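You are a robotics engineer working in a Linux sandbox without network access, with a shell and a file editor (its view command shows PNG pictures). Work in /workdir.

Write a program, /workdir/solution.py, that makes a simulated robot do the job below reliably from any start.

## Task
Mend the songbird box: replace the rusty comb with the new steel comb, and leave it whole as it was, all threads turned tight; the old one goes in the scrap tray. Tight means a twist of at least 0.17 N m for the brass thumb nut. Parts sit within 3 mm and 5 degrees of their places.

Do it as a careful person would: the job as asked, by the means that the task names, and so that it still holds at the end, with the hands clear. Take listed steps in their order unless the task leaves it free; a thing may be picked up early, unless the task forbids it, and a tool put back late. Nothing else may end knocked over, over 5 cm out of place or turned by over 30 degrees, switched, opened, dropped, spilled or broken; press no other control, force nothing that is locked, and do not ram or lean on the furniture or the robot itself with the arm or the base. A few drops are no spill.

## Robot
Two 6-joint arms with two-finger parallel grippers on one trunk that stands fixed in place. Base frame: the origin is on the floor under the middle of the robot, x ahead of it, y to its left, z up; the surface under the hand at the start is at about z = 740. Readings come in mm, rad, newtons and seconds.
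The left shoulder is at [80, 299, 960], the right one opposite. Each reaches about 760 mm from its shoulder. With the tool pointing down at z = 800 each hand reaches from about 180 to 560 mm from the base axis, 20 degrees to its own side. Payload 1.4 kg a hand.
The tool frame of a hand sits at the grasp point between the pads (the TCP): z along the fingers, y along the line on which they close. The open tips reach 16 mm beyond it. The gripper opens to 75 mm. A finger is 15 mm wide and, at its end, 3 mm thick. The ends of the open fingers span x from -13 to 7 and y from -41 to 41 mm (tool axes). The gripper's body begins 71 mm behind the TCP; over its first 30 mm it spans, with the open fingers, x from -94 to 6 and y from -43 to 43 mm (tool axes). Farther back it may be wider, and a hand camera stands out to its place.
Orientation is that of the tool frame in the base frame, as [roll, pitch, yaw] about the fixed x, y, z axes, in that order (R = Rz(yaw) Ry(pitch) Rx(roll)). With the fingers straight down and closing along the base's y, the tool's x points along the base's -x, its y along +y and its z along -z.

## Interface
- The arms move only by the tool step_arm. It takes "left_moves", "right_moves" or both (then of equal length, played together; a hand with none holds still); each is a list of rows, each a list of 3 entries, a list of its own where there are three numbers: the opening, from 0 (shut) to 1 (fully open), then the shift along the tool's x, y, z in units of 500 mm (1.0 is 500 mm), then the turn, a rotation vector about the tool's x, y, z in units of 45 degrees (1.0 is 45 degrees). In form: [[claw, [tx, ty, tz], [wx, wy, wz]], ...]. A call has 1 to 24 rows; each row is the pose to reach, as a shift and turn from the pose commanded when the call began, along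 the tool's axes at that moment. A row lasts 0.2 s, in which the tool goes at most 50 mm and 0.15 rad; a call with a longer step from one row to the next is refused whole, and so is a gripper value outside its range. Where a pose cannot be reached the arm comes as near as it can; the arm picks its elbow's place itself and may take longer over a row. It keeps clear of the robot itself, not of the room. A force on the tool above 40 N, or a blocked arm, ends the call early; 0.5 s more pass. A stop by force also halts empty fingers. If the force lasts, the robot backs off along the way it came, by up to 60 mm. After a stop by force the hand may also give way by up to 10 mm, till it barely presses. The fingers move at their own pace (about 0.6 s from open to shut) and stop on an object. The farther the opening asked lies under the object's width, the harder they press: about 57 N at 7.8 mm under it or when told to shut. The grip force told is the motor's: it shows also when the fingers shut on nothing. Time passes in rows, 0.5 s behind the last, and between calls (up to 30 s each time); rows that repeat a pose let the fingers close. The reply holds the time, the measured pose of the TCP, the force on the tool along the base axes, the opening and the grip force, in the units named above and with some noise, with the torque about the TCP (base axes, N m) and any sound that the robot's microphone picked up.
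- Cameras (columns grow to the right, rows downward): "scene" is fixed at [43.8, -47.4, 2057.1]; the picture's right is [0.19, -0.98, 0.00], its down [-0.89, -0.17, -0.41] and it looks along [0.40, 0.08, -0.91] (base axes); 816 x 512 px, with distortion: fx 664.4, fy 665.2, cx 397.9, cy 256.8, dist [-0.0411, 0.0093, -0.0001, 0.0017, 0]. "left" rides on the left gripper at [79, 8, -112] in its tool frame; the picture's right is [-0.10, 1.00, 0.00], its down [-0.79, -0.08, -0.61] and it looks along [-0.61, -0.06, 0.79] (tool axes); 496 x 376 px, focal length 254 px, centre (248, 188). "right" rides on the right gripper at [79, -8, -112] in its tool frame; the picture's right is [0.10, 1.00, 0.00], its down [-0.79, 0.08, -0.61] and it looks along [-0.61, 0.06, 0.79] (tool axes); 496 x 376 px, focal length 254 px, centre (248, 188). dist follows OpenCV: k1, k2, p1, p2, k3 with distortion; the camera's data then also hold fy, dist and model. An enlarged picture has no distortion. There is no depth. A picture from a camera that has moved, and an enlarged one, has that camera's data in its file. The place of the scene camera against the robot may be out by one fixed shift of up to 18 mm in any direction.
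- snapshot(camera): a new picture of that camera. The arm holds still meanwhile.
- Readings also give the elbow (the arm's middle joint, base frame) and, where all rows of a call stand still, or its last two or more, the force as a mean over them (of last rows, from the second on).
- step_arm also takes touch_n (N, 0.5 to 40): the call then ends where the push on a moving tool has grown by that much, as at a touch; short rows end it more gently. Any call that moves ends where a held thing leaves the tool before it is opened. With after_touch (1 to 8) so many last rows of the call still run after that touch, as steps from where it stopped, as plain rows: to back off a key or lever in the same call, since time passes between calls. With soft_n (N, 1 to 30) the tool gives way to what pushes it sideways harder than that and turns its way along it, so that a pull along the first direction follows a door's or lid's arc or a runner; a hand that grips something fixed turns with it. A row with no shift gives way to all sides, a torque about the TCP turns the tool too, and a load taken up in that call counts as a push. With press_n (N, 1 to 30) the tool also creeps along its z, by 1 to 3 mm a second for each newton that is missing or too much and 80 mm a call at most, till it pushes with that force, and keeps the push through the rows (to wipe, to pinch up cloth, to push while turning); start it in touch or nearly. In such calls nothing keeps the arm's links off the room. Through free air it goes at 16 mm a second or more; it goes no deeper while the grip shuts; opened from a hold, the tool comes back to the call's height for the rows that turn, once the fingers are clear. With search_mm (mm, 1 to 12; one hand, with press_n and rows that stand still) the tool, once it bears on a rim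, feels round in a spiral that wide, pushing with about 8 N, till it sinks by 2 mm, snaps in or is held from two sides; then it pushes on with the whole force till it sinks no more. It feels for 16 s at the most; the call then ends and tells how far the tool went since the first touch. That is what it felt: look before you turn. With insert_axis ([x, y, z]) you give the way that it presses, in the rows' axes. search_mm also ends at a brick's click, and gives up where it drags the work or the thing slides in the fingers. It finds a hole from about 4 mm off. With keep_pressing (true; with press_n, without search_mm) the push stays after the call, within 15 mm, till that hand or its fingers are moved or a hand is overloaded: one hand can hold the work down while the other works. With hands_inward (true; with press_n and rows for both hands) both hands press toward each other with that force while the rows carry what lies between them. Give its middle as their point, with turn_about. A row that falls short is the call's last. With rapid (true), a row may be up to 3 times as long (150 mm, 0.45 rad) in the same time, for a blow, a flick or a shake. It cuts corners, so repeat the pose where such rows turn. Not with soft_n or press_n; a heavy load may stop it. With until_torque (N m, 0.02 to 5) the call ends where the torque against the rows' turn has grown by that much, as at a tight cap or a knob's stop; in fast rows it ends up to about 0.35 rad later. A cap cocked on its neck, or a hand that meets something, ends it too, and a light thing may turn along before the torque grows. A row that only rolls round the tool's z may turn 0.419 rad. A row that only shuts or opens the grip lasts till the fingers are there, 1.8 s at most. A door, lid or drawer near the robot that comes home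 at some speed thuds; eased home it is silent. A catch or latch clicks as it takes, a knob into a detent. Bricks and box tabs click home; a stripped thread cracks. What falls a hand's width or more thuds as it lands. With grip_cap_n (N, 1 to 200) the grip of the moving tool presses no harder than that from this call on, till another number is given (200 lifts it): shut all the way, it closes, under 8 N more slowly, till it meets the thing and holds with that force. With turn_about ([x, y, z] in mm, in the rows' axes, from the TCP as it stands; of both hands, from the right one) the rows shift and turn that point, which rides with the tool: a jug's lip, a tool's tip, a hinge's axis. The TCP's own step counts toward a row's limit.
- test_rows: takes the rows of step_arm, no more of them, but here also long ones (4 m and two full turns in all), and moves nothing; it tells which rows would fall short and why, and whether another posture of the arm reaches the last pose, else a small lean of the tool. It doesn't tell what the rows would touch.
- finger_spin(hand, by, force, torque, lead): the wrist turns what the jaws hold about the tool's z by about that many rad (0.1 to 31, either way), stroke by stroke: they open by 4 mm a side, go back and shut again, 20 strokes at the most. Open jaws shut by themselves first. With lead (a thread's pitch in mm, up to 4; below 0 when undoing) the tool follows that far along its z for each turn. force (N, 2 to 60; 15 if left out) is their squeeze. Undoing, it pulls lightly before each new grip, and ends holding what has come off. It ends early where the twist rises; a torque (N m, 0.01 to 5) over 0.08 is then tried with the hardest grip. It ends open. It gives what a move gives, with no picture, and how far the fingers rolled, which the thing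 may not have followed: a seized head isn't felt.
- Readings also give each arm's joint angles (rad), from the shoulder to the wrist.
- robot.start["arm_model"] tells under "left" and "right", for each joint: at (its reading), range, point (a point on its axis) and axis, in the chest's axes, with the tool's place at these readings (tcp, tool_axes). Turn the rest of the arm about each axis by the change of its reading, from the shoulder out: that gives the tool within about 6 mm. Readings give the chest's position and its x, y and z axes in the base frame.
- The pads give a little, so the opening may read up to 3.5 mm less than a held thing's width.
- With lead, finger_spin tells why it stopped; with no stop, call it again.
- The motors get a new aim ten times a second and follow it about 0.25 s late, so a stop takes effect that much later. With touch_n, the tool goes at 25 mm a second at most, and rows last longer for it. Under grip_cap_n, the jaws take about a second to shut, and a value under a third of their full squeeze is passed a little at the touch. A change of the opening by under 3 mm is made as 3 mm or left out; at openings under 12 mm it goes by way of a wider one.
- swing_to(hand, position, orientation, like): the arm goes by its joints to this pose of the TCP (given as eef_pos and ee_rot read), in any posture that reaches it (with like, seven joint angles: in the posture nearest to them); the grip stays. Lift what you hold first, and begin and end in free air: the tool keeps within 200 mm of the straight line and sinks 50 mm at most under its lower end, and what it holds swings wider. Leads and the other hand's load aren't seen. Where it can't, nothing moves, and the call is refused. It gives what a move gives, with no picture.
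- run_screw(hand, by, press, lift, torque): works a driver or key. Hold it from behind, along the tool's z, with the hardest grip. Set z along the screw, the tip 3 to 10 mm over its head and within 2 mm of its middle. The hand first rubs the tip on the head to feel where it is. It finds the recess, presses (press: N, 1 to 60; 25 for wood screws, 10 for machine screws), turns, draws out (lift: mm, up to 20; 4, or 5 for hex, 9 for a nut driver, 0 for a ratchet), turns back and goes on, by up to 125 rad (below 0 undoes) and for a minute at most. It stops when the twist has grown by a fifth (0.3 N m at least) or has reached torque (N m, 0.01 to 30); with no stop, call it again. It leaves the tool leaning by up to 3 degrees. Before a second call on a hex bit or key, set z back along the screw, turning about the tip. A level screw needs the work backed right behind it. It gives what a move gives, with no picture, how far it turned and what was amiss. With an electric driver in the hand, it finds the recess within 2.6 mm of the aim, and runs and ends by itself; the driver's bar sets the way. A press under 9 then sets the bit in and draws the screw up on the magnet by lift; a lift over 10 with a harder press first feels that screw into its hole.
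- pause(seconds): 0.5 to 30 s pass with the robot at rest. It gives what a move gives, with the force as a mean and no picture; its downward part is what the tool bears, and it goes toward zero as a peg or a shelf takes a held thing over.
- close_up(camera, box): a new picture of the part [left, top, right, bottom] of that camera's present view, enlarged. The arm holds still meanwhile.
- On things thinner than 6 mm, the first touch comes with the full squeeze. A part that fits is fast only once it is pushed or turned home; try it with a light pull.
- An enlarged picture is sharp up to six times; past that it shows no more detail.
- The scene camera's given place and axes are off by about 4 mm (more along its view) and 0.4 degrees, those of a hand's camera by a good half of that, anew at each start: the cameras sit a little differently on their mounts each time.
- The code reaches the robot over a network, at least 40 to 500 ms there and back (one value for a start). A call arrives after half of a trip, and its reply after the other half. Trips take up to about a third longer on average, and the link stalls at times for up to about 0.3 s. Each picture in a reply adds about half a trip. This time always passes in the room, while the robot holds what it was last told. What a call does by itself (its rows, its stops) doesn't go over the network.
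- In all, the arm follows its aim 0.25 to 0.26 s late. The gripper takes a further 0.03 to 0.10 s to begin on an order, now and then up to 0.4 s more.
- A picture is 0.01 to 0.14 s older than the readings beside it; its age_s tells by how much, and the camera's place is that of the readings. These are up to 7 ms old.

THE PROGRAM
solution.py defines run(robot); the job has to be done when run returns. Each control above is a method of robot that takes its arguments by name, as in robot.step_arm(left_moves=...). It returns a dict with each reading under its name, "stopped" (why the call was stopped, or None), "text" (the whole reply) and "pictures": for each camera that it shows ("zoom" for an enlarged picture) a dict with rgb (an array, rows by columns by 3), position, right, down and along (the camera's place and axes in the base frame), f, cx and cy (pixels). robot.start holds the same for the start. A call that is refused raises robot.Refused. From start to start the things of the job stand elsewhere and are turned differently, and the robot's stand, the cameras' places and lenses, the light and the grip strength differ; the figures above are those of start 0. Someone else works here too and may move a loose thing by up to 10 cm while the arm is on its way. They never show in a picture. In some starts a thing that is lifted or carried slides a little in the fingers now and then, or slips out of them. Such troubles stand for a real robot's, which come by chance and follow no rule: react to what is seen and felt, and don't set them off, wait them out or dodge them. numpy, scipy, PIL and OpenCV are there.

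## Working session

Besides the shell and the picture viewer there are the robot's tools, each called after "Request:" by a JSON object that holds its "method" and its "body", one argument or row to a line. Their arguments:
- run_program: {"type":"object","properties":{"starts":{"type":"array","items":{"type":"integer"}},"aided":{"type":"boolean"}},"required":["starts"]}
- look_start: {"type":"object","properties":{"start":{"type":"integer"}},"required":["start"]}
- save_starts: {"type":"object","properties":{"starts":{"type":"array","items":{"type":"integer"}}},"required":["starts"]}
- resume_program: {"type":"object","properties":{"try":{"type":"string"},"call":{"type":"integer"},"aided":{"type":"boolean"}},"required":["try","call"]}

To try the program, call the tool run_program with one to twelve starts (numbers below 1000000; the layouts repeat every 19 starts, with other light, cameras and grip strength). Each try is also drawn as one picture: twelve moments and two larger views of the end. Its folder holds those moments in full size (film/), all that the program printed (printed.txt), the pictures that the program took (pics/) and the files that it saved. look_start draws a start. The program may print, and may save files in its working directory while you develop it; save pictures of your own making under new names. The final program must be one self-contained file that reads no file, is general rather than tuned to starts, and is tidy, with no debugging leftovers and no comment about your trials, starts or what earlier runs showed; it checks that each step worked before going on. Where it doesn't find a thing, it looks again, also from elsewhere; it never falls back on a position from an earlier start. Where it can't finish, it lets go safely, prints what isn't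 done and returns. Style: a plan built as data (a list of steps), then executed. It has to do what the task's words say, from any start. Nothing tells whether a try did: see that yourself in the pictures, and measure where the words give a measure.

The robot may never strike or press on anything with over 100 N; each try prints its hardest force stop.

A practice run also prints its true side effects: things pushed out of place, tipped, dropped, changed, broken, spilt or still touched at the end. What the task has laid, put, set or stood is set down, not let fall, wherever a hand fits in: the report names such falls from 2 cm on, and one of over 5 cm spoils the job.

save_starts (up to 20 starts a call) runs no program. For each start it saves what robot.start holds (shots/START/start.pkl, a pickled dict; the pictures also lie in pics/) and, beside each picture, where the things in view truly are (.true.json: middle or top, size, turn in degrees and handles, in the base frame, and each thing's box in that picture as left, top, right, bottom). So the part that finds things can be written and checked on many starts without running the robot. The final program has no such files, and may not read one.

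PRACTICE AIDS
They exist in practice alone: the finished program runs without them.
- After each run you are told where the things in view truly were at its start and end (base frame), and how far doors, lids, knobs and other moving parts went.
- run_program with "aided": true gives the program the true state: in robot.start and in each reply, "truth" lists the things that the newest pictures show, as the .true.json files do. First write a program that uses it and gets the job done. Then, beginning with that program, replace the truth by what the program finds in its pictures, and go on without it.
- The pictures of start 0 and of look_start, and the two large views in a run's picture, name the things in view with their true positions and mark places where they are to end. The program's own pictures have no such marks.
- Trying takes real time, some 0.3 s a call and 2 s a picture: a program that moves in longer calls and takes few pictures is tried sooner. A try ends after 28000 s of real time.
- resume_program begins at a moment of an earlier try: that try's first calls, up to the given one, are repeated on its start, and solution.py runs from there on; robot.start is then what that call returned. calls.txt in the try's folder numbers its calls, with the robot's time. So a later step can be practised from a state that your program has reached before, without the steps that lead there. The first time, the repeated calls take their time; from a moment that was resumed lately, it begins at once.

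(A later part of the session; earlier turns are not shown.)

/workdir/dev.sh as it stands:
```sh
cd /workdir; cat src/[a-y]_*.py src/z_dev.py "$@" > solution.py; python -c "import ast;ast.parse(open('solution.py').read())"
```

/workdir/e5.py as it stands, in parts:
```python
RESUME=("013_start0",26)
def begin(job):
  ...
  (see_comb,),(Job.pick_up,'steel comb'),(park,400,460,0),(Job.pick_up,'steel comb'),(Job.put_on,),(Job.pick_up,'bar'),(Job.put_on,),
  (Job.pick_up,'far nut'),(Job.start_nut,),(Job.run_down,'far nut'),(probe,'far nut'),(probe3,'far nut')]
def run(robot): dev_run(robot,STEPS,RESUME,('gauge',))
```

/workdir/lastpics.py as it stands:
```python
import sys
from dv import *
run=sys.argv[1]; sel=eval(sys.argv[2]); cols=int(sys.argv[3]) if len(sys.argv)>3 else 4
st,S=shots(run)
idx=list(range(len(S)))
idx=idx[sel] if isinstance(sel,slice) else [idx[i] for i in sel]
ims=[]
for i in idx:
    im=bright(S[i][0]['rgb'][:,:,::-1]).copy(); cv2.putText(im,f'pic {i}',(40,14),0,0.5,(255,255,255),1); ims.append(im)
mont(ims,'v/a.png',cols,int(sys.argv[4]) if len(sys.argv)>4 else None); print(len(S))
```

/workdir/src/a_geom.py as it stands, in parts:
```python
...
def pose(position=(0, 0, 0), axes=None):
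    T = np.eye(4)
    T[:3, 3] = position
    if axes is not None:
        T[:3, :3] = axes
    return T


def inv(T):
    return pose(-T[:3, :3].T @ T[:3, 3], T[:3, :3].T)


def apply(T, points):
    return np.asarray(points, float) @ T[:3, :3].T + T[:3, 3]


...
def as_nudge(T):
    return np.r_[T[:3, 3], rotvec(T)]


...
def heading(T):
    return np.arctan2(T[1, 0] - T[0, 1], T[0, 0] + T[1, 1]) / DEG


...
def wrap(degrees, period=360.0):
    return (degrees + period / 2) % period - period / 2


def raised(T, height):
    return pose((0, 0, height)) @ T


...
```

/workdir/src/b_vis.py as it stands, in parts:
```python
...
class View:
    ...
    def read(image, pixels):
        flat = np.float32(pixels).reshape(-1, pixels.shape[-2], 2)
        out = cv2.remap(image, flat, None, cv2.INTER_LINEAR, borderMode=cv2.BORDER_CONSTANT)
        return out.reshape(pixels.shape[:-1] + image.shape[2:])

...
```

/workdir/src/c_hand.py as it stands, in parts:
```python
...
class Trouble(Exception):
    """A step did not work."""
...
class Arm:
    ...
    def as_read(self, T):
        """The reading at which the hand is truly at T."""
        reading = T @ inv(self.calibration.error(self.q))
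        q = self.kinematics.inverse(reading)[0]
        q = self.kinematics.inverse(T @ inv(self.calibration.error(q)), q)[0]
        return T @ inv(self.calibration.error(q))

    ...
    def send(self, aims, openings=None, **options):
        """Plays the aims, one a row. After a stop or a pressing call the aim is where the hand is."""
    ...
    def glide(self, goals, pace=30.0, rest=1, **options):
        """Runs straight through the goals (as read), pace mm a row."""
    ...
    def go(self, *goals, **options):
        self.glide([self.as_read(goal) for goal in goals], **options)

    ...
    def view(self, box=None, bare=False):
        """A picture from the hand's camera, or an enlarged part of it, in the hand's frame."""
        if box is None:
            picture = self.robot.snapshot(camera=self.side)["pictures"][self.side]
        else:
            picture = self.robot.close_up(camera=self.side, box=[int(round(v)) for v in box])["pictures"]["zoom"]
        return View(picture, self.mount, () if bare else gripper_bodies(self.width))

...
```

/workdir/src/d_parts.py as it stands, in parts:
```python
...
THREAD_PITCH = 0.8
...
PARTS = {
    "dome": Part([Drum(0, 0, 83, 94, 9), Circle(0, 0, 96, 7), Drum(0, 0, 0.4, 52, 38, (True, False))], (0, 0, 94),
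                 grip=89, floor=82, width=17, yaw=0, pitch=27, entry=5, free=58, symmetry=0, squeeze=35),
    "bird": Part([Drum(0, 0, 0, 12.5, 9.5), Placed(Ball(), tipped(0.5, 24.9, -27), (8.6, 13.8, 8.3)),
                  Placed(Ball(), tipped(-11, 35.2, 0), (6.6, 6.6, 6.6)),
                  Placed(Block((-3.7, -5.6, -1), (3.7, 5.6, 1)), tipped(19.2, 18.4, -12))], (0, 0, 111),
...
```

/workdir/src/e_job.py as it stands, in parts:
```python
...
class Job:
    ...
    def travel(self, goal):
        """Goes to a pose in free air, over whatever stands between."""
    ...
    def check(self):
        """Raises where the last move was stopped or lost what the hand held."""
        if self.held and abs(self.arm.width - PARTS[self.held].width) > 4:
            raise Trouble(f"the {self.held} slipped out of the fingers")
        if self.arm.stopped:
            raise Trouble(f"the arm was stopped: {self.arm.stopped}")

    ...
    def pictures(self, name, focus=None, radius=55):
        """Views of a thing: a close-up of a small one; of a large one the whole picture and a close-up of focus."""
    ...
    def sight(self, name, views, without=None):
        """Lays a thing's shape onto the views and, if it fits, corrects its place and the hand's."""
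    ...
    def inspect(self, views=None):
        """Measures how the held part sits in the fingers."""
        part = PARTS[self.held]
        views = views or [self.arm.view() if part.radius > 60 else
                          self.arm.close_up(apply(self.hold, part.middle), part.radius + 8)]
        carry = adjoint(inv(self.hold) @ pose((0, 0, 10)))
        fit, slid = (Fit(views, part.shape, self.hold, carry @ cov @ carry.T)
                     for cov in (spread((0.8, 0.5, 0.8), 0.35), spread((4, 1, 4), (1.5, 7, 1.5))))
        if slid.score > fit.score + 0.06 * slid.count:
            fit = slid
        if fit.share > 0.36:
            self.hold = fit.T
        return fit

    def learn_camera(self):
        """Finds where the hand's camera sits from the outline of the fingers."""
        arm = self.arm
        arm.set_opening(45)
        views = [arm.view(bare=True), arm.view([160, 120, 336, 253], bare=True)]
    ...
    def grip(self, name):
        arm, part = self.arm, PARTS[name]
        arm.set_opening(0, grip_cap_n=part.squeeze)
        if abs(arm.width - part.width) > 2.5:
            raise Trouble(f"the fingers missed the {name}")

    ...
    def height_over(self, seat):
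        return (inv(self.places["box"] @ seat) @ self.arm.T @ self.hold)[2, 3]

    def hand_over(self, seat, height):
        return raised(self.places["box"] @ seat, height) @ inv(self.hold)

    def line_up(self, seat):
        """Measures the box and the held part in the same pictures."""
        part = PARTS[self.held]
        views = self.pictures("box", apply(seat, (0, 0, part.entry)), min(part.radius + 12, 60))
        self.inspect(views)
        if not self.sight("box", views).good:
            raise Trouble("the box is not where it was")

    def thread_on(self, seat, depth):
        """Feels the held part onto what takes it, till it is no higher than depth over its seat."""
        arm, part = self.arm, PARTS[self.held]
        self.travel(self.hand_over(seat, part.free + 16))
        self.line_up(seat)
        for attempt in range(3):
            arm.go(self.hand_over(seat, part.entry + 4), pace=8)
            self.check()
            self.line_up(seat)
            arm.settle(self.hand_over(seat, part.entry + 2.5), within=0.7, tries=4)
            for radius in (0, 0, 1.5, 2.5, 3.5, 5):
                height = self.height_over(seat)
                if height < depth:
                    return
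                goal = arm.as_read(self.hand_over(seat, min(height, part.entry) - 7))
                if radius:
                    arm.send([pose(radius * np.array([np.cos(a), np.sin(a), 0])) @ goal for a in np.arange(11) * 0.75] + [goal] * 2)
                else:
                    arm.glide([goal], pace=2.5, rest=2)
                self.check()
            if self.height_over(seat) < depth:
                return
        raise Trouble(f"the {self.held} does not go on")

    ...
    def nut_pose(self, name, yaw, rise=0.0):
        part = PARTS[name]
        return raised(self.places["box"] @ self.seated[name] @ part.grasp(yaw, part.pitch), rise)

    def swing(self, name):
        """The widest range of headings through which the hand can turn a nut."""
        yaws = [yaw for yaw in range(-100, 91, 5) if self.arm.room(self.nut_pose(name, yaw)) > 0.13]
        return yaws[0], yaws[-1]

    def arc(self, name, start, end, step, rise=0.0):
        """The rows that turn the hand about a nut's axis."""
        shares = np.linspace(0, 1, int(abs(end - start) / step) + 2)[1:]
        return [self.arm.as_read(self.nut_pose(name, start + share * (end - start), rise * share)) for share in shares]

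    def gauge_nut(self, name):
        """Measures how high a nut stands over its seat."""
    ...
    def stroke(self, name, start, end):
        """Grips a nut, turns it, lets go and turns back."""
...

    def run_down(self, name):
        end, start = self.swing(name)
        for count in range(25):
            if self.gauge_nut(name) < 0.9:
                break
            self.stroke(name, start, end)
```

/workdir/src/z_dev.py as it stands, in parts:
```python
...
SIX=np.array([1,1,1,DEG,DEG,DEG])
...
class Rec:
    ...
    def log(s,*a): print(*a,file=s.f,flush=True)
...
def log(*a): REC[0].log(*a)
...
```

View /workdir/start0/pics/000_scene.png

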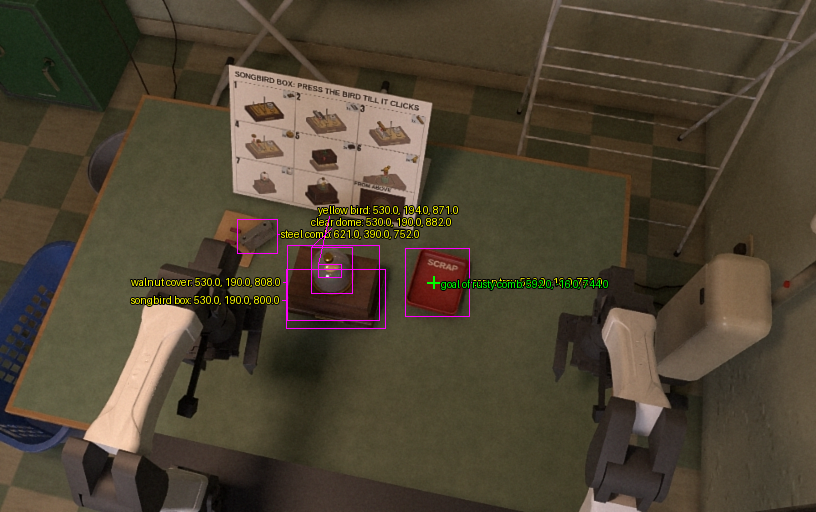

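```bash
cd /workdir && python - <<'E'
s=open('src/e_job.py').read()
i=s.index('    def run_down(self, name):')
s=s[:i]+'''    def twist(self):
        return self.arm.reply["left_ft_torque"][2]

    def wind(self, name, start, end):
        """One careful stroke that ends where the nut resists; tells whether it is tight."""
        arm, tight = self.arm, False
        self.grip(name)
        turn = self.arc(name, start, end, 10)
        arm.send(turn + turn[-1:] * 2, rapid=True, until_torque=0.2)
        yaw = wrap(heading(inv(self.nut_pose(name, 0) @ inv(arm.T))))
        log("yaw", yaw, "aim", as_nudge(inv(arm.reading) @ arm.aim) / SIX)
        while (arm.stopped or self.twist() > 0.12) and yaw > end + 4 and not tight:
            yaw -= 6
            arm.glide([arm.as_read(self.nut_pose(name, yaw))], rest=3)
            tight = self.twist() > 0.33
        self.seated[name] = raised(self.seated[name], THREAD_PITCH * (yaw - start) / 360)
        here, back = arm.as_read(self.nut_pose(name, yaw)), [] if tight else self.arc(name, yaw, start, 24)
        arm.send([here] * 3 + back + back[-1:], [PARTS[name].width + 11] * (3 + len(back + back[-1:])), rapid=True)
        self.check()
        return tight

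    def run_down(self, name):
        end, start = self.swing(name)
        for count in range(25):
            height = self.gauge_nut(name)
            if height > 1.8:
                self.stroke(name, start, end)
            elif self.wind(name, start, end):
                self.gauge_nut(name)
                self.arm.go(raised(self.arm.T, 30), pace=8)
                return
        raise Trouble(f"the {name} does not come tight")
'''
open('src/e_job.py','w').write(s)
s=open('e5.py').read()
s=s.replace('RESUME=("013_start0",26)','RESUME=("013_start0",25)')
s=s.replace("(probe,'far nut'),(probe3,'far nut')]","(Job.run_down,'far nut'),\n  (Job.pick_up,'near nut'),(Job.start_nut,),(Job.run_down,'near nut'),(Job.pick_up,'cover'),(Job.put_on,),(Job.pick_up,'bird'),(Job.click_on,),(Job.pick_up,'dome'),(Job.put_on,)]")
open('e5.py','w').write(s)
E
sh dev.sh e5.py
```

```text
(no output)
```

Request:
{"method": "resume_program", "body": {
  "try": "013_start0",
  "call": 375,
  "aided": true
}}

```text
start 0: the program ran to its end; ended at 836 s after 111 calls; force stops 0; side effects: wm cover is still touched; picture: runs/016_start0/film.png
truly, at the start (base frame, mm): songbird box middle [530.0, 190.0, 800.0], turned -90.0 degrees; steel comb middle [621.0, 390.0, 752.0], turned -130.0 degrees; walnut cover middle [530.0, 190.0, 808.0], turned -90.0 degrees; clear dome middle [530.0, 190.0, 882.0], turned -90.0 degrees; yellow bird middle [530.0, 194.0, 871.0], turned -90.0 degrees; scrap tray top [592.0, -16.0, 744.0], turned -95.0 degrees; scrap tray middle [592.0, -16.0, 751.0], turned -95.0 degrees
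truly, at the end (base frame, mm): songbird box middle [530.0, 190.0, 800.0], turned -90.0 degrees; steel comb middle [529.0, 235.0, 787.0], turned -90.0 degrees; walnut cover middle [525.0, 190.0, 914.0], turned -90.0 degrees; clear dome middle [290.0, 232.0, 788.0], turned -91.0 degrees; rusty comb middle [584.0, -12.0, 750.0], turned -121.0 degrees; scrap tray top [592.0, -16.0, 744.0], turned -95.0 degrees; scrap tray middle [592.0, -16.0, 751.0], turned -95.0 degrees; songbird leaflet middle [809.0, 266.0, 873.0], turned -92.0 degrees; spares board middle [611.0, 437.0, 746.0], turned -94.0 degrees
Traceback (most recent call last):
  File "solution.py", line 1296, in dev_run
    f(job,*args)
    ~^^^^^^^^^^^
  File "solution.py", line 1068, in put_on
    self.thread_on(seat, part.entry - 4)
    ~~~~~~~~~~~~~~^^^^^^^^^^^^^^^^^^^^^^
  File "solution.py", line 1039, in thread_on
    self.line_up(seat)
    ~~~~~~~~~~~~^^^^^^
  File "solution.py", line 1033, in line_up
    raise Trouble("the box is not where it was")
<run_path>.Trouble: the box is not where it was
```

```bash
cd /workdir && cut -c1-330 runs/016_start0/dbg.txt
```

```text
== step 25 at call 375 real 0s: run_down ['far nut']
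  swing ['far nut'] -> (-100, 90)
  sight box fit0 pic[0, 1] share=0.45 n=1351 d=[-0.34  0.1  -0.04 -0.01  0.11 -0.  ]
  gauge_nut ['far nut'] -> 0.43729135301173727
#378 3r  t=650 p=[552.1, 241.0, 823.9] F=[-1.4, -0.1, 0.1] Tz=0.0 w=23.7 
#379 22r {'until_torque': 0.2} t=655 p=[562.4, 242.4, 823.3] F=[-2.8, 0.4, 0.2] Tz=0.04 w=23.7 
yaw -99.37924692133946 aim [-0.98 -0.35  2.61  0.52 -0.1   0.44]
#380 12r  t=658 p=[550.7, 239.8, 820.9] F=[-1.6, -0.8, -0.7] Tz=0.01 w=34.8 
  sight box fit1 pic[2, 3] share=0.50 n=1392 d=[ 0.08  1.25 -1.41  0.36  0.38  0.2 ]
  gauge_nut ['far nut'] -> 1.400324711622524
#383 3r  t=661 p=[552.0, 239.9, 821.1] F=[-3.7, 0.4, -0.0] Tz=0.02 w=23.3 
#384 22r {'until_torque': 0.2} t=666 p=[562.6, 243.6, 820.5] F=[-1.2, 0.0, -0.0] Tz=0.1 w=23.3 
yaw -99.28071306364681 aim [-2.43 -0.38  0.08  0.06 -0.13  0.59]
#385 12r  t=669 p=[551.6, 239.4, 824.2] F=[-3.2, 0.5, -0.2] Tz=-0.02 w=34.0 
  sight box fit2 pic[4, 5] share=0.48 n=1389 d=[ 0.27  0.81  0.1  -0.08 -0.11  0.17]
  gauge_nut ['far nut'] -> -0.5997086621521746
#388 3r  t=672 p=[551.7, 239.8, 822.8] F=[-0.9, -0.0, 0.2] Tz=-0.02 w=23.3 
#389 22r {'until_torque': 0.2} t=676 p=[553.6, 247.5, 822.6] F=[1.8, 0.0, 0.1] Tz=-0.11 w=22.9 stopped in row 10 (left hand): the torque grew by the amount asked; the commanded pose is now the measured one
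yaw 3.5720740363383072 aim [0. 0. 0. 0. 0. 0.]
#390 4r  t=677 p=[554.1, 247.6, 822.2] F=[-1.4, -0.2, 1.0] Tz=0.21 w=22.9 
#391 4r  t=678 p=[554.6, 247.1, 822.1] F=[1.7, -0.8, 1.1] Tz=0.28 w=22.9 
#392 4r  t=680 p=[555.1, 247.0, 822.0] F=[0.5, -0.5, 0.8] Tz=0.34 w=22.9 
#393 3r  t=681 p=[556.2, 247.9, 819.9] F=[-3.6, 0.1, 0.1] Tz=0.04 w=34.0 
  sight box fit3 pic[6, 7] share=0.49 n=1667 d=[-0.86 -0.12 -0.35 -0.07  0.07 -0.13]
  gauge_nut ['far nut'] -> 0.5208831298134022
#396 5r  t=684 p=[555.2, 247.8, 845.5] F=[0.3, 0.8, -0.5] Tz=0.02 w=34.0 
== step 26 at call 396 real 81s: pick_up ['near nut']
#397 23r  t=690 p=[394.9, 302.5, 805.6] F=[-1.6, -0.1, 1.6] Tz=0.0 w=37.0 
  sight near nut fit4 pic[8] share=0.86 n=328 d=[-0.89  0.06  1.02 -0.02  0.03  0.  ]
#399 3r  t=691 p=[395.1, 302.6, 776.5] F=[0.6, 0.5, 2.3] Tz=0.0 w=37.0 
  sight near nut fit5 pic[9] share=0.84 n=361 d=[-0.25 -0.3  -0.08 -0.03  0.04  0.  ]
#401 4r  t=693 p=[394.6, 302.9, 759.6] F=[1.0, -0.9, 0.2] Tz=0.02 w=37.0 
  sight near nut fit6 pic[10] share=0.83 n=367 d=[-0.21  0.12 -0.02 -0.02  0.05  0.  ]
#403 2r  t=694 p=[394.1, 303.8, 758.2] F=[-1.0, -0.6, 0.5] Tz=0.0 w=37.0 
#404 2r  t=696 p=[393.9, 305.7, 758.2] F=[1.3, -1.2, 0.5] Tz=0.05 w=37.0 
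#405 3r  t=697 p=[394.0, 305.1, 758.2] F=[-0.1, -0.2, 0.4] Tz=0.01 w=23.7 
#406 6r  t=699 p=[391.8, 304.3, 766.4] F=[0.1, 0.2, -1.8] Tz=-0.01 w=23.7 
#407 3r  t=700 p=[391.5, 303.7, 779.3] F=[0.4, 1.0, -0.8] Tz=-0.01 w=23.7 
  inspect near nut fit7 pic[11] share=0.94 n=216 d=[ 0.1   0.29 -0.16  0.01 -0.03  0.  ]
== step 27 at call 408 real 101s: start_nut []
  swing ['near nut'] -> (-100, 90)
#409 19r  t=705 p=[497.1, 240.2, 849.6] F=[-0.3, 0.4, 0.0] Tz=-0.01 w=23.7 
  inspect near nut fit8 pic[12, 13] share=0.89 n=221 d=[ 0.27  0.37 -0.46 -0.04 -0.01 -0.  ]
  sight box fit9 pic[12, 13] share=0.50 n=1385 d=[-0.62 -0.56 -0.89 -0.26  0.32 -0.01]
#412 3r  t=708 p=[497.9, 240.7, 836.4] F=[0.1, -0.7, -0.7] Tz=-0.01 w=23.7 
  inspect near nut fit10 pic[14, 15] share=0.85 n=249 d=[ 0.07  0.1  -0.13 -0.04 -0.01 -0.  ]
  sight box fit11 pic[14, 15] share=0.51 n=1348 d=[ 0.12 -0.4   0.07  0.03 -0.02 -0.01]
#415 2r  t=710 p=[498.2, 240.2, 835.2] F=[0.5, 0.7, 0.1] Tz=0.04 w=23.7 
#416 2r  t=711 p=[497.4, 239.3, 831.9] F=[4.3, -0.7, -0.1] Tz=-0.01 w=23.7 
#417 2r  t=712 p=[497.2, 239.6, 831.7] F=[1.4, -0.3, -0.1] Tz=0.0 w=23.7 
#418 2r  t=713 p=[497.1, 239.6, 831.7] F=[0.9, 0.1, 0.1] Tz=-0.01 w=23.7 
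#419 6r  t=715 p=[497.6, 238.5, 826.4] F=[2.4, -0.3, 1.4] Tz=-0.01 w=23.7 
#420 4r  t=717 p=[497.8, 238.9, 826.1] F=[4.0, -0.9, 4.5] Tz=0.02 w=23.7 
  lower [] -> 1.0903518267867867
rests at 5.590351826786787
#421 14r  t=720 p=[508.1, 243.9, 825.2] F=[0.8, 0.3, 1.8] Tz=0.09 w=23.7 
after turn 4.572713892449315
#422 12r  t=723 p=[498.1, 240.3, 825.7] F=[-0.3, 0.1, -0.3] Tz=0.02 w=34.8 
  sight box fit12 pic[16, 17] share=0.52 n=1466 d=[-0.14  0.43 -0.61  0.25  0.01  0.04]
  gauge_nut ['near nut'] -> 5.009391136926066
== step 28 at call 424 real 149s: run_down ['near nut']
  swing ['near nut'] -> (-100, 90)
  sight box fit13 pic[18, 19] share=0.52 n=1449 d=[ 0.    0.05 -0.08  0.07 -0.01  0.01]
  gauge_nut ['near nut'] -> 5.040727159163946
#427 22r  t=731 p=[497.0, 240.2, 824.7] F=[-2.6, 1.0, -0.6] Tz=-0.02 w=34.4 
  sight box fit14 pic[20, 21] share=0.49 n=1466 d=[-0.15  0.2  -0.21  0.06  0.04  0.03]
  gauge_nut ['near nut'] -> 4.595322038426218
#430 22r  t=738 p=[496.8, 239.8, 825.0] F=[-1.9, -0.7, -0.6] Tz=-0.01 w=34.0 
  sight box fit15 pic[22, 23] share=0.53 n=1484 d=[ 0.1   0.14 -0.06  0.05  0.02  0.05]
  gauge_nut ['near nut'] -> 4.1771407647077865
#433 22r  t=744 p=[496.2, 240.9, 824.5] F=[-1.9, 0.8, -0.2] Tz=0.0 w=34.4 
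  sight box fit16 pic[24, 25] share=0.51 n=1483 d=[ 0.07  0.13  0.14 -0.01 -0.02  0.02]
  gauge_nut ['near nut'] -> 3.777034262304287
#436 22r  t=750 p=[496.7, 240.1, 823.7] F=[-0.5, 0.0, -0.3] Tz=0.0 w=34.8 
  sight box fit17 pic[26, 27] share=0.51 n=1502 d=[-0.17 -0.04  0.08  0.01  0.05  0.03]
  gauge_nut ['near nut'] -> 3.3401755246291955
#439 22r  t=757 p=[497.5, 240.7, 824.9] F=[-1.7, 0.0, 0.0] Tz=0.02 w=34.4 
  sight box fit18 pic[28, 29] share=0.51 n=1494 d=[-0.34  0.01  0.01  0.04  0.08  0.03]
  gauge_nut ['near nut'] -> 2.8740507848017494
#442 22r  t=763 p=[497.7, 240.0, 824.4] F=[-2.5, 0.9, 0.3] Tz=0.0 w=34.0 
  sight box fit19 pic[30, 31] share=0.51 n=1513 d=[ 0.06  0.06 -0.06  0.02 -0.   -0.04]
  gauge_nut ['near nut'] -> 2.5113833417504026
#445 22r  t=770 p=[497.3, 239.9, 823.3] F=[-3.1, 1.1, -0.7] Tz=-0.04 w=34.4 
  sight box fit20 pic[32, 33] share=0.51 n=1505 d=[-0.17 -0.33 -0.24  0.02  0.08 -0.  ]
  gauge_nut ['near nut'] -> 2.0427785050788607
#448 22r  t=776 p=[497.2, 239.4, 822.8] F=[2.9, -0.5, -1.1] Tz=-0.02 w=34.8 
  sight box fit21 pic[34, 35] share=0.50 n=1568 d=[ 0.32  0.61  0.27  0.02 -0.06  0.01]
  gauge_nut ['near nut'] -> 1.6627944880575214
#451 3r  t=779 p=[497.3, 238.9, 822.5] F=[-3.1, 0.4, 0.1] Tz=0.04 w=23.7 
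#452 22r {'until_torque': 0.2} t=785 p=[508.1, 244.1, 821.7] F=[-6.5, 1.2, -0.0] Tz=0.02 w=23.7 
yaw -99.34614168063192 aim [-1.79  0.64  0.65 -0.   -0.41  0.6 ]
#453 12r  t=788 p=[496.9, 240.9, 822.0] F=[-1.3, 0.5, 1.0] Tz=0.02 w=34.4 
  sight box fit22 pic[36, 37] share=0.49 n=1578 d=[-0.15  0.89 -0.39  0.19  0.08  0.04]
  gauge_nut ['near nut'] -> 1.1706334324105363
#456 3r  t=790 p=[497.4, 240.7, 821.9] F=[-0.3, -0.5, 0.3] Tz=0.02 w=22.9 
#457 22r {'until_torque': 0.2} t=796 p=[507.8, 243.2, 820.7] F=[-1.6, 0.6, -0.1] Tz=0.02 w=22.9 
yaw -98.90176158345501 aim [-1.38  0.53 -0.02  0.52 -0.3   0.97]
#458 12r  t=799 p=[497.3, 239.4, 821.9] F=[-1.5, 1.1, -0.4] Tz=0.0 w=34.0 
  sight box fit23 pic[38, 39] share=0.49 n=1583 d=[ 0.08  0.69 -0.28  0.18  0.1   0.17]
  gauge_nut ['near nut'] -> 0.7312276072776349
#461 3r  t=801 p=[497.6, 239.4, 821.9] F=[-1.9, -0.0, 0.1] Tz=-0.05 w=23.7 
#462 22r {'until_torque': 0.2} t=804 p=[500.7, 247.4, 821.0] F=[-0.2, 1.1, 0.5] Tz=-0.05 w=22.9 stopped in row 11 (left hand): the torque grew by the amount asked; the commanded pose is now the measured one
yaw -7.4586138104963595 aim [0. 0. 0. 0. 0. 0.]
#463 4r  t=806 p=[501.3, 247.5, 821.0] F=[-1.6, -0.5, 0.2] Tz=0.19 w=22.9 
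#464 4r  t=808 p=[501.9, 247.5, 821.0] F=[0.8, -0.8, 0.6] Tz=0.31 w=22.9 
#465 4r  t=809 p=[502.3, 247.2, 821.1] F=[-2.3, -0.3, 0.6] Tz=0.33 w=22.9 
#466 4r  t=811 p=[503.0, 247.0, 820.9] F=[-0.2, -0.6, 1.0] Tz=0.43 w=22.9 
#467 3r  t=812 p=[503.8, 248.5, 820.5] F=[1.4, 0.0, 0.1] Tz=0.06 w=34.0 
  sight box fit24 pic[40, 41] share=0.55 n=1626 d=[-0.79 -0.74  0.01 -0.26  0.01 -0.13]
  gauge_nut ['near nut'] -> 0.7654177021215105
#470 5r  t=815 p=[502.4, 247.9, 847.2] F=[-1.5, -0.1, 0.1] Tz=0.0 w=34.0 
== step 29 at call 470 real 333s: pick_up ['cover']
#471 16r  t=819 p=[292.9, 43.7, 871.7] F=[2.9, -3.1, 0.1] Tz=-0.05 w=44.0 
  sight cover fit25 pic[42] share=0.72 n=564 d=[-0.43 -0.48  0.8  -0.16  0.02 -0.08]
#473 3r  t=820 p=[293.0, 43.1, 846.1] F=[0.8, 0.2, 1.1] Tz=0.0 w=44.0 
  sight cover fit26 pic[43] share=0.70 n=632 d=[-0.12 -0.21 -0.18 -0.13 -0.    0.04]
#475 4r  t=822 p=[293.4, 43.6, 829.5] F=[-0.3, -0.1, 0.3] Tz=0.0 w=44.0 
  sight cover fit27 pic[44] share=0.66 n=665 d=[ 0.28  0.51  0.16 -0.04  0.    0.07]
#477 2r  t=824 p=[292.1, 47.0, 825.0] F=[-4.0, 2.6, 0.0] Tz=0.08 w=44.0 
#478 2r  t=825 p=[292.8, 46.7, 825.0] F=[-0.6, -0.5, 0.5] Tz=0.0 w=44.0 
#479 2r  t=826 p=[292.7, 46.9, 825.0] F=[-1.0, 1.0, -0.3] Tz=0.0 w=44.0 
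#480 3r  t=827 p=[292.6, 47.2, 825.3] F=[-0.5, 0.6, -0.4] Tz=-0.01 w=31.1 
#481 5r  t=829 p=[289.9, 49.5, 830.6] F=[0.0, 0.1, -3.7] Tz=-0.03 w=31.1 
#482 3r  t=830 p=[290.1, 49.7, 844.0] F=[0.1, -0.4, -2.4] Tz=-0.01 w=31.1 
  inspect cover fit28 pic[45] share=0.67 n=642 d=[-0.09 -0.59  0.08 -0.25  0.22 -0.03]
== step 30 at call 483 real 352s: put_on []
#484 20r  t=836 p=[524.4, 192.8, 957.1] F=[-0.5, -0.6, -1.8] Tz=-0.01 w=31.1 
  inspect cover fit29 pic[46, 47] share=0.64 n=1034 d=[-0.2  -0.18 -0.09 -0.14  0.09 -0.05]
  sight box fit30 pic[46, 47] share=0.00 n=0 d=[0. 0. 0. 0. 0. 0.]
Traceback (most recent call last):
  File "solution.py", line 1296, in dev_run
    f(job,*args)
    ~^^^^^^^^^^^
  File "solution.py", line 1068, in put_on
    self.thread_on(seat, part.entry - 4)
    ~~~~~~~~~~~~~~^^^^^^^^^^^^^^^^^^^^^^
  File "solution.py", line 1039, in thread_on
    self.line_up(seat)
    ~~~~~~~~~~~~^^^^^^
  File "solution.py", line 1033, in line_up
    raise Trouble("the box is not where it was")
<run_path>.Trouble: the box is not where it was
```

```bash
cd /workdir
python lastpics.py 016_start0 "[42,44,45,46,47,41]" 3 1500
```

```text
48
```

View /workdir/v/a.png

```text
read_image /workdir/v/a.png failed: ret.returncode=1, ret.stderr=b'convert: the picture is 4500x2274 pixels; each side may be at most 4096\n'
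```

```bash
cd /workdir && python lastpics.py 016_start0 "[42,44,45,46,47,41]" 3 496
```

```text
48
```

View /workdir/v/a.png

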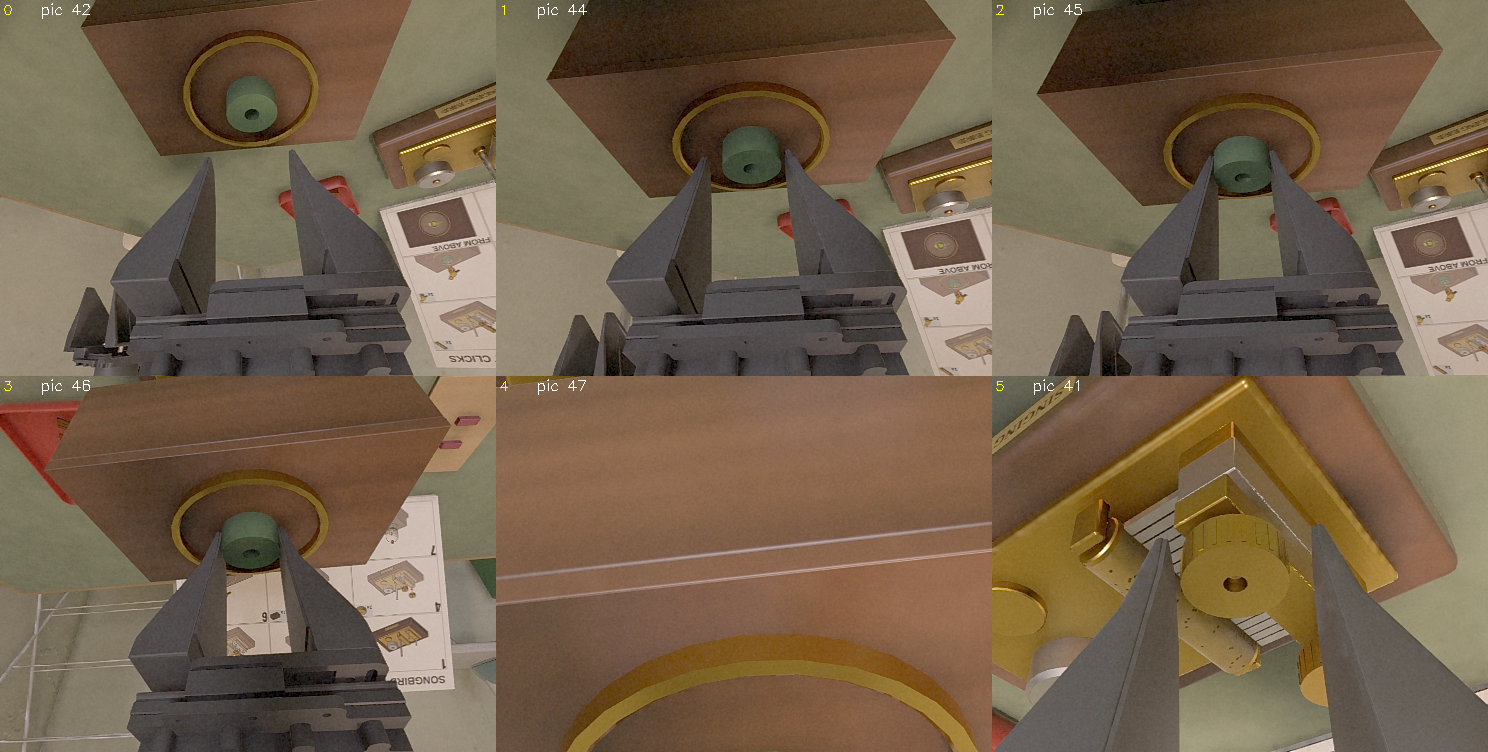

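```bash
cd /workdir && python - <<'E'
s=open('src/e_job.py').read()
s=s.replace('''        part = PARTS[self.held]
        views = self.pictures("box", apply(seat, (0, 0, part.entry)), min(part.radius + 12, 60))
        self.inspect(views)
        if not self.sight("box", views).good:
            raise Trouble("the box is not where it was")
''','''        part = PARTS[self.held]
        if self.held == "cover":
            self.inspect()
            return
        views = self.pictures("box", apply(seat, (0, 0, part.entry)), min(part.radius + 12, 60))
        self.inspect(views)
        if not self.sight("box", views).good:
            raise Trouble("the box is not where it was")

    def peer_round(self, seat):
        """The held cover hides what is under it, so the box is measured from both sides."""
        for side in (-1, 1):
            self.travel(self.hand_over(pose((-70, 175 * side, 0)) @ seat, PARTS["cover"].free))
            if not self.sight("box", [self.arm.view()]).good:
                raise Trouble("the box is not where it was")
''')
s=s.replace('''        self.travel(self.hand_over(seat, part.free + 16))
        self.line_up(seat)
''','''        if self.held == "cover":
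            self.peer_round(seat)
        self.travel(self.hand_over(seat, part.free + 16))
        self.line_up(seat)
''')
s=s.replace('''                height = self.height_over(seat)
                if height < depth:''','''                height = self.height_over(seat)
                log("height", height)
                if height < depth:''')
open('src/e_job.py','w').write(s)
s=open('e5.py').read()
s=s.replace('RESUME=("013_start0",25)','RESUME=("016_start0",30)')
open('e5.py','w').write(s)
E
sh dev.sh e5.py
```

```text
(no output)
```

Request:
{"method": "resume_program", "body": {
  "try": "016_start0",
  "call": 483,
  "aided": true
}}

```text
start 0: the program ran to its end; ended at 977 s after 96 calls; force stops 0; side effects: none; picture: runs/017_start0/film.png
truly, at the start (base frame, mm): songbird box middle [530.0, 190.0, 800.0], turned -90.0 degrees; steel comb middle [621.0, 390.0, 752.0], turned -130.0 degrees; walnut cover middle [530.0, 190.0, 808.0], turned -90.0 degrees; clear dome middle [530.0, 190.0, 882.0], turned -90.0 degrees; yellow bird middle [530.0, 194.0, 871.0], turned -90.0 degrees; scrap tray top [592.0, -16.0, 744.0], turned -95.0 degrees; scrap tray middle [592.0, -16.0, 751.0], turned -95.0 degrees
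truly, at the end (base frame, mm): songbird box middle [530.0, 190.0, 800.0], turned -90.0 degrees; walnut cover middle [529.0, 191.0, 808.0], turned -90.0 degrees; clear dome middle [530.0, 190.0, 882.0], turned -95.0 degrees; yellow bird middle [530.0, 194.0, 871.0], turned -88.0 degrees; rusty comb middle [584.0, -12.0, 750.0], turned -121.0 degrees; scrap tray top [592.0, -16.0, 744.0], turned -95.0 degrees; scrap tray middle [592.0, -16.0, 751.0], turned -95.0 degrees; songbird leaflet middle [809.0, 266.0, 873.0], turned -92.0 degrees; spares board middle [611.0, 437.0, 746.0], turned -94.0 degrees
```

```bash
cd /workdir; cut -c1-250 runs/017_start0/dbg.txt
```

```text
== step 30 at call 483 real 0s: put_on []
#484 23r  t=836 p=[455.5, 18.2, 940.5] F=[-5.8, 4.4, -4.0] Tz=-0.02 w=31.1 
  sight box fit0 pic[0] share=0.59 n=236 d=[ 0.21  1.01  0.15  0.03 -0.05  0.09]
#486 18r  t=841 p=[453.9, 363.9, 939.5] F=[2.9, 0.1, -1.2] Tz=0.0 w=31.1 
  sight box fit1 pic[1] share=0.66 n=141 d=[-0.03  0.13 -0.52  0.08 -0.02  0.01]
#488 13r  t=844 p=[524.2, 191.8, 956.5] F=[1.8, 0.2, -1.3] Tz=0.01 w=31.1 
  inspect cover fit2 pic[2] share=0.69 n=639 d=[-0.18 -0.15 -0.12 -0.13  0.14 -0.04]
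#490 10r  t=848 p=[522.4, 192.4, 884.7] F=[0.0, -0.4, -1.6] Tz=0.01 w=31.1 
  inspect cover fit3 pic[3] share=0.70 n=639 d=[ 0.02  0.04  0.01  0.   -0.01 -0.  ]
#492 2r  t=849 p=[523.7, 192.6, 884.9] F=[-2.7, 1.2, -2.5] Tz=-0.01 w=31.1 
#493 2r  t=850 p=[525.7, 192.1, 884.5] F=[0.0, -0.5, -1.7] Tz=0.02 w=31.1 
#494 2r  t=852 p=[526.2, 192.4, 885.7] F=[-2.0, -0.5, -2.3] Tz=-0.01 w=31.1 
#495 2r  t=853 p=[527.2, 192.3, 884.8] F=[1.5, -0.1, -2.1] Tz=-0.02 w=31.1 
height 35.16836847738061
#496 9r  t=855 p=[525.7, 192.2, 874.2] F=[3.0, -0.6, -0.0] Tz=-0.01 w=31.1 
height 24.423722660106378
#497 6r  t=857 p=[525.5, 192.4, 852.4] F=[1.7, -0.7, -0.7] Tz=-0.04 w=31.1 
#498 5r  t=859 p=[525.9, 192.1, 850.0] F=[3.0, -0.5, 4.1] Tz=-0.02 w=31.1 
  lower [] -> 0.17945003255522352
#499 3r  t=860 p=[525.8, 191.8, 850.3] F=[2.3, 0.0, 1.0] Tz=-0.06 w=31.1 
#500 3r  t=862 p=[525.6, 191.9, 849.6] F=[0.7, 0.1, 1.2] Tz=-0.04 w=42.2 
#501 5r  t=863 p=[525.4, 191.9, 870.0] F=[1.6, 0.1, -0.7] Tz=-0.03 w=42.2 
  sight box fit4 pic[4, 5] share=0.54 n=55 d=[-0.22 -0.47 -0.12 -0.03  0.    0.  ]
  gauge cover fit5 pic[4, 5] share=0.64 n=1658 d=[-0.76  0.62  0.61 -0.07  0.11  0.13]
== step 31 at call 503 real 57s: pick_up ['bird']
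#504 23r  t=870 p=[287.0, 401.8, 834.5] F=[-0.7, -0.1, 0.8] Tz=-0.02 w=31.1 
  sight bird fit6 pic[6] share=0.57 n=274 d=[-0.33 -0.46 -0.51  0.05  0.03 -0.05]
#506 4r  t=872 p=[286.3, 401.9, 801.9] F=[1.6, 1.6, 0.3] Tz=0.02 w=31.1 
  sight bird fit7 pic[7] share=0.52 n=314 d=[ 0.81 -0.29  0.01 -0.03  0.01 -0.02]
#508 7r  t=874 p=[285.6, 403.5, 756.8] F=[0.4, 0.8, 0.6] Tz=0.03 w=31.1 
  sight bird fit8 pic[8] share=0.56 n=348 d=[-0.76  0.15 -0.23  0.08 -0.01  0.01]
#510 2r  t=876 p=[285.2, 403.5, 755.9] F=[0.1, -0.8, 0.7] Tz=0.04 w=31.1 
#511 2r  t=877 p=[285.7, 403.6, 756.3] F=[-1.1, -0.8, 0.0] Tz=-0.02 w=31.1 
#512 3r  t=878 p=[285.9, 403.7, 756.1] F=[-0.1, -0.4, 0.5] Tz=-0.01 w=17.8 
#513 6r  t=880 p=[284.2, 401.8, 767.8] F=[1.0, 0.8, -1.3] Tz=-0.01 w=17.8 
#514 3r  t=881 p=[283.4, 400.7, 779.7] F=[0.3, -0.2, -0.9] Tz=-0.01 w=17.8 
  inspect bird fit9 pic[9] share=0.61 n=225 d=[-0.17  0.34 -0.08  0.22  0.01  0.12]
== step 32 at call 515 real 78s: click_on []
#516 24r  t=888 p=[515.9, 248.0, 917.2] F=[-3.5, 0.8, -1.3] Tz=0.0 w=17.8 
#517 6r  t=889 p=[536.0, 191.4, 896.4] F=[0.2, 0.2, -0.5] Tz=-0.03 w=17.8 
  inspect bird fit10 pic[10, 11] share=0.61 n=238 d=[ 0.04  0.22  0.06  0.19 -0.04  0.06]
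  sight box fit11 pic[10, 11] share=0.59 n=1343 d=[-1.29 -0.88  0.45 -0.14  0.08  0.13]
#520 3r  t=892 p=[535.0, 189.7, 883.1] F=[9.1, -0.6, 1.2] Tz=-0.06 w=17.8 
  inspect bird fit12 pic[12, 13] share=0.56 n=263 d=[-0.03  0.   -0.04  0.12 -0.02 -0.  ]
  sight box fit13 pic[12, 13] share=0.63 n=1279 d=[ 0.76 -0.68  0.82 -0.01 -0.12  0.13]
#523 2r  t=894 p=[534.2, 190.9, 880.5] F=[0.9, -0.3, -0.5] Tz=-0.01 w=17.8 
#524 2r  t=895 p=[535.0, 190.9, 880.8] F=[6.7, -0.2, 0.3] Tz=0.0 w=17.8 
#525 2r  t=896 p=[533.2, 190.3, 878.0] F=[1.6, 0.5, -0.4] Tz=-0.05 w=17.8 
#526 2r  t=897 p=[534.2, 189.8, 881.2] F=[-1.6, 0.0, -0.9] Tz=0.05 w=17.8 
height 13.15200366686776
#527 7r  t=899 p=[534.7, 190.1, 870.9] F=[3.6, -0.2, 0.6] Tz=-0.04 w=17.8 
height 2.8906693669610917
#528 6r  t=901 p=[535.3, 189.6, 868.0] F=[4.9, 0.1, 5.3] Tz=-0.01 w=17.8 
height 0.0038510492168946087
#529 4r  t=903 p=[535.3, 189.6, 867.6] F=[2.2, 0.5, 7.1] Tz=-0.04 w=17.8 
height -0.35925460102747664
#530 4r  t=904 p=[535.1, 189.7, 867.2] F=[3.0, 0.5, 7.1] Tz=-0.03 w=17.8 
height -0.7100494685903378
#531 4r  t=906 p=[534.9, 189.3, 866.8] F=[2.0, 1.4, 8.3] Tz=-0.04 w=17.8 
height -1.069791573836298
#532 4r  t=907 p=[534.7, 189.6, 866.0] F=[1.2, 1.0, 10.7] Tz=-0.01 w=17.8 heard: snap
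height -1.8623661505760687
#533 4r  t=909 p=[534.7, 189.5, 865.6] F=[0.7, 1.8, 13.0] Tz=-0.1 w=17.8 
height -2.223210330367781
#534 4r  t=910 p=[534.7, 189.3, 865.1] F=[2.2, 1.7, 15.3] Tz=-0.14 w=17.8 
height -2.6700127905120468
#535 4r  t=912 p=[534.7, 189.4, 864.8] F=[1.8, 2.6, 16.7] Tz=-0.12 w=17.8 
height -2.9416846277399706
#536 4r  t=913 p=[534.7, 189.5, 864.6] F=[0.0, 2.6, 18.5] Tz=-0.17 w=17.8 
height -3.103139660246743
#537 4r  t=915 p=[534.6, 189.6, 864.4] F=[-0.4, 3.6, 19.9] Tz=-0.08 w=17.8 
height -3.2761682179190252
#538 4r  t=916 p=[534.7, 189.6, 864.1] F=[-1.5, 3.5, 21.2] Tz=-0.11 w=17.8 
height -3.5470869666230485
#539 4r  t=918 p=[534.9, 190.0, 863.6] F=[-2.6, 4.3, 22.8] Tz=-0.1 w=17.8 
height -4.007748542991493
#540 4r  t=919 p=[535.0, 190.0, 863.3] F=[-3.8, 4.3, 24.7] Tz=-0.09 w=17.8 
height -4.271386495209914
#541 4r  t=921 p=[535.2, 190.0, 862.8] F=[-5.3, 4.6, 26.8] Tz=-0.11 w=17.8 
height -4.703864734724316
#542 21r  t=926 p=[535.0, 189.9, 866.4] F=[-4.2, -0.2, -0.5] Tz=0.04 w=17.8 
#543 3r  t=927 p=[536.4, 189.8, 866.1] F=[-2.6, 0.4, 0.5] Tz=-0.02 w=28.5 
#544 9r  t=930 p=[536.2, 189.8, 914.2] F=[0.0, -0.9, -0.8] Tz=-0.02 w=28.5 
  sight box fit14 pic[14, 15] share=0.67 n=1107 d=[-0.32 -0.23 -0.39 -0.06 -0.03  0.08]
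  gauge bird fit15 pic[14, 15] share=0.66 n=383 d=[ 1.39 -0.43  0.18 -0.08 -0.11  1.73]
== step 33 at call 546 real 198s: pick_up ['dome']
#547 24r  t=936 p=[302.7, 227.6, 943.7] F=[2.0, -0.6, 1.0] Tz=-0.01 w=28.5 
#548 5r  t=938 p=[285.2, 232.9, 888.6] F=[-0.3, 0.4, 0.1] Tz=0.01 w=28.5 
  sight dome fit16 pic[16] share=0.60 n=103 d=[-0.04  0.43 -0.66  0.03 -0.    0.  ]
#550 4r  t=940 p=[284.9, 233.5, 856.9] F=[-0.4, -0.3, 1.0] Tz=0.01 w=28.5 
  sight dome fit17 pic[17] share=0.63 n=141 d=[ 0.2   0.08 -0.35 -0.02 -0.    0.  ]
#552 4r  t=941 p=[285.0, 233.0, 838.2] F=[0.7, -0.3, 0.9] Tz=0.0 w=28.5 
  sight dome fit18 pic[18] share=0.68 n=171 d=[ 0.11 -0.31 -0.06 -0.07  0.    0.  ]
#554 2r  t=943 p=[284.9, 233.0, 837.5] F=[-0.6, 0.4, -0.2] Tz=0.0 w=28.5 
#555 2r  t=944 p=[284.8, 234.4, 836.4] F=[-0.1, -0.6, 0.5] Tz=0.03 w=28.5 
#556 3r  t=946 p=[284.3, 235.7, 835.5] F=[0.2, -0.6, 0.2] Tz=0.0 w=17.0 
#557 6r  t=948 p=[280.5, 234.7, 844.5] F=[-0.0, 0.5, -2.2] Tz=-0.01 w=17.0 
#558 3r  t=949 p=[280.7, 234.2, 857.2] F=[0.4, 0.8, -1.6] Tz=-0.04 w=17.0 
  inspect dome fit19 pic[19] share=0.75 n=138 d=[-0.23 -0.32 -0.07 -0.11  0.02 -0.  ]
== step 34 at call 559 real 220s: put_on []
#560 24r  t=955 p=[513.4, 193.7, 1022.3] F=[-1.3, 0.1, 0.4] Tz=0.06 w=17.0 
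#561 3r  t=956 p=[524.4, 190.3, 995.4] F=[-4.7, 1.4, -3.4] Tz=-0.03 w=17.0 
  inspect dome fit20 pic[20, 21] share=0.86 n=426 d=[ 0.56  0.27 -0.14  0.08  0.12  0.  ]
  sight box fit21 pic[20, 21] share=0.81 n=261 d=[-1.38  0.35  1.03 -0.08  0.12  0.24]
#564 9r  t=960 p=[522.8, 192.7, 935.0] F=[3.0, -0.9, -0.1] Tz=0.0 w=17.0 
  inspect dome fit22 pic[22, 23] share=0.85 n=403 d=[-1.06  0.09 -0.01 -0.02  0.4   0.  ]
  sight box fit23 pic[22, 23] share=0.83 n=365 d=[0.76 1.71 0.13 0.2  0.07 0.1 ]
#567 2r  t=962 p=[523.5, 192.9, 935.0] F=[0.0, 0.1, -1.8] Tz=0.0 w=17.0 
#568 2r  t=963 p=[525.2, 193.4, 935.6] F=[-3.2, 0.8, -2.6] Tz=0.04 w=17.0 
#569 2r  t=964 p=[526.1, 193.1, 934.6] F=[-0.4, -0.3, -0.9] Tz=0.01 w=17.0 
#570 2r  t=965 p=[526.1, 193.3, 934.9] F=[0.2, 0.3, -0.8] Tz=-0.02 w=17.0 
height 6.311439221314586
#571 8r  t=968 p=[525.4, 193.1, 929.7] F=[2.8, -1.2, 3.7] Tz=0.01 w=17.0 
height 1.1873284048038784
#572 4r  t=969 p=[524.9, 193.3, 929.4] F=[2.3, -1.2, 3.4] Tz=0.02 w=17.0 
height 0.9471626312294461
#573 2r  t=970 p=[525.1, 192.7, 930.0] F=[-2.7, -0.3, -0.7] Tz=0.0 w=17.0 
#574 5r  t=972 p=[525.3, 193.0, 929.6] F=[0.6, -0.7, 4.0] Tz=-0.02 w=17.0 
  lower [] -> 1.089422704707772
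#575 3r  t=973 p=[525.2, 192.7, 929.9] F=[-1.5, 0.1, 0.3] Tz=-0.02 w=17.0 
#576 3r  t=975 p=[525.2, 192.5, 929.9] F=[0.8, -0.2, 0.4] Tz=-0.02 w=27.8 
#577 5r  t=976 p=[524.3, 192.5, 952.3] F=[-1.2, 1.0, -0.6] Tz=-0.05 w=27.8 
  sight box fit24 pic[24, 25] share=0.81 n=348 d=[-0.35 -0.81 -0.01 -0.1   0.11  0.09]
  gauge dome fit25 pic[24, 25] share=0.78 n=446 d=[-0.56 -0.17  1.05  0.08 -0.13 -0.  ]
== step 35 at call 579 real 271s: end
```

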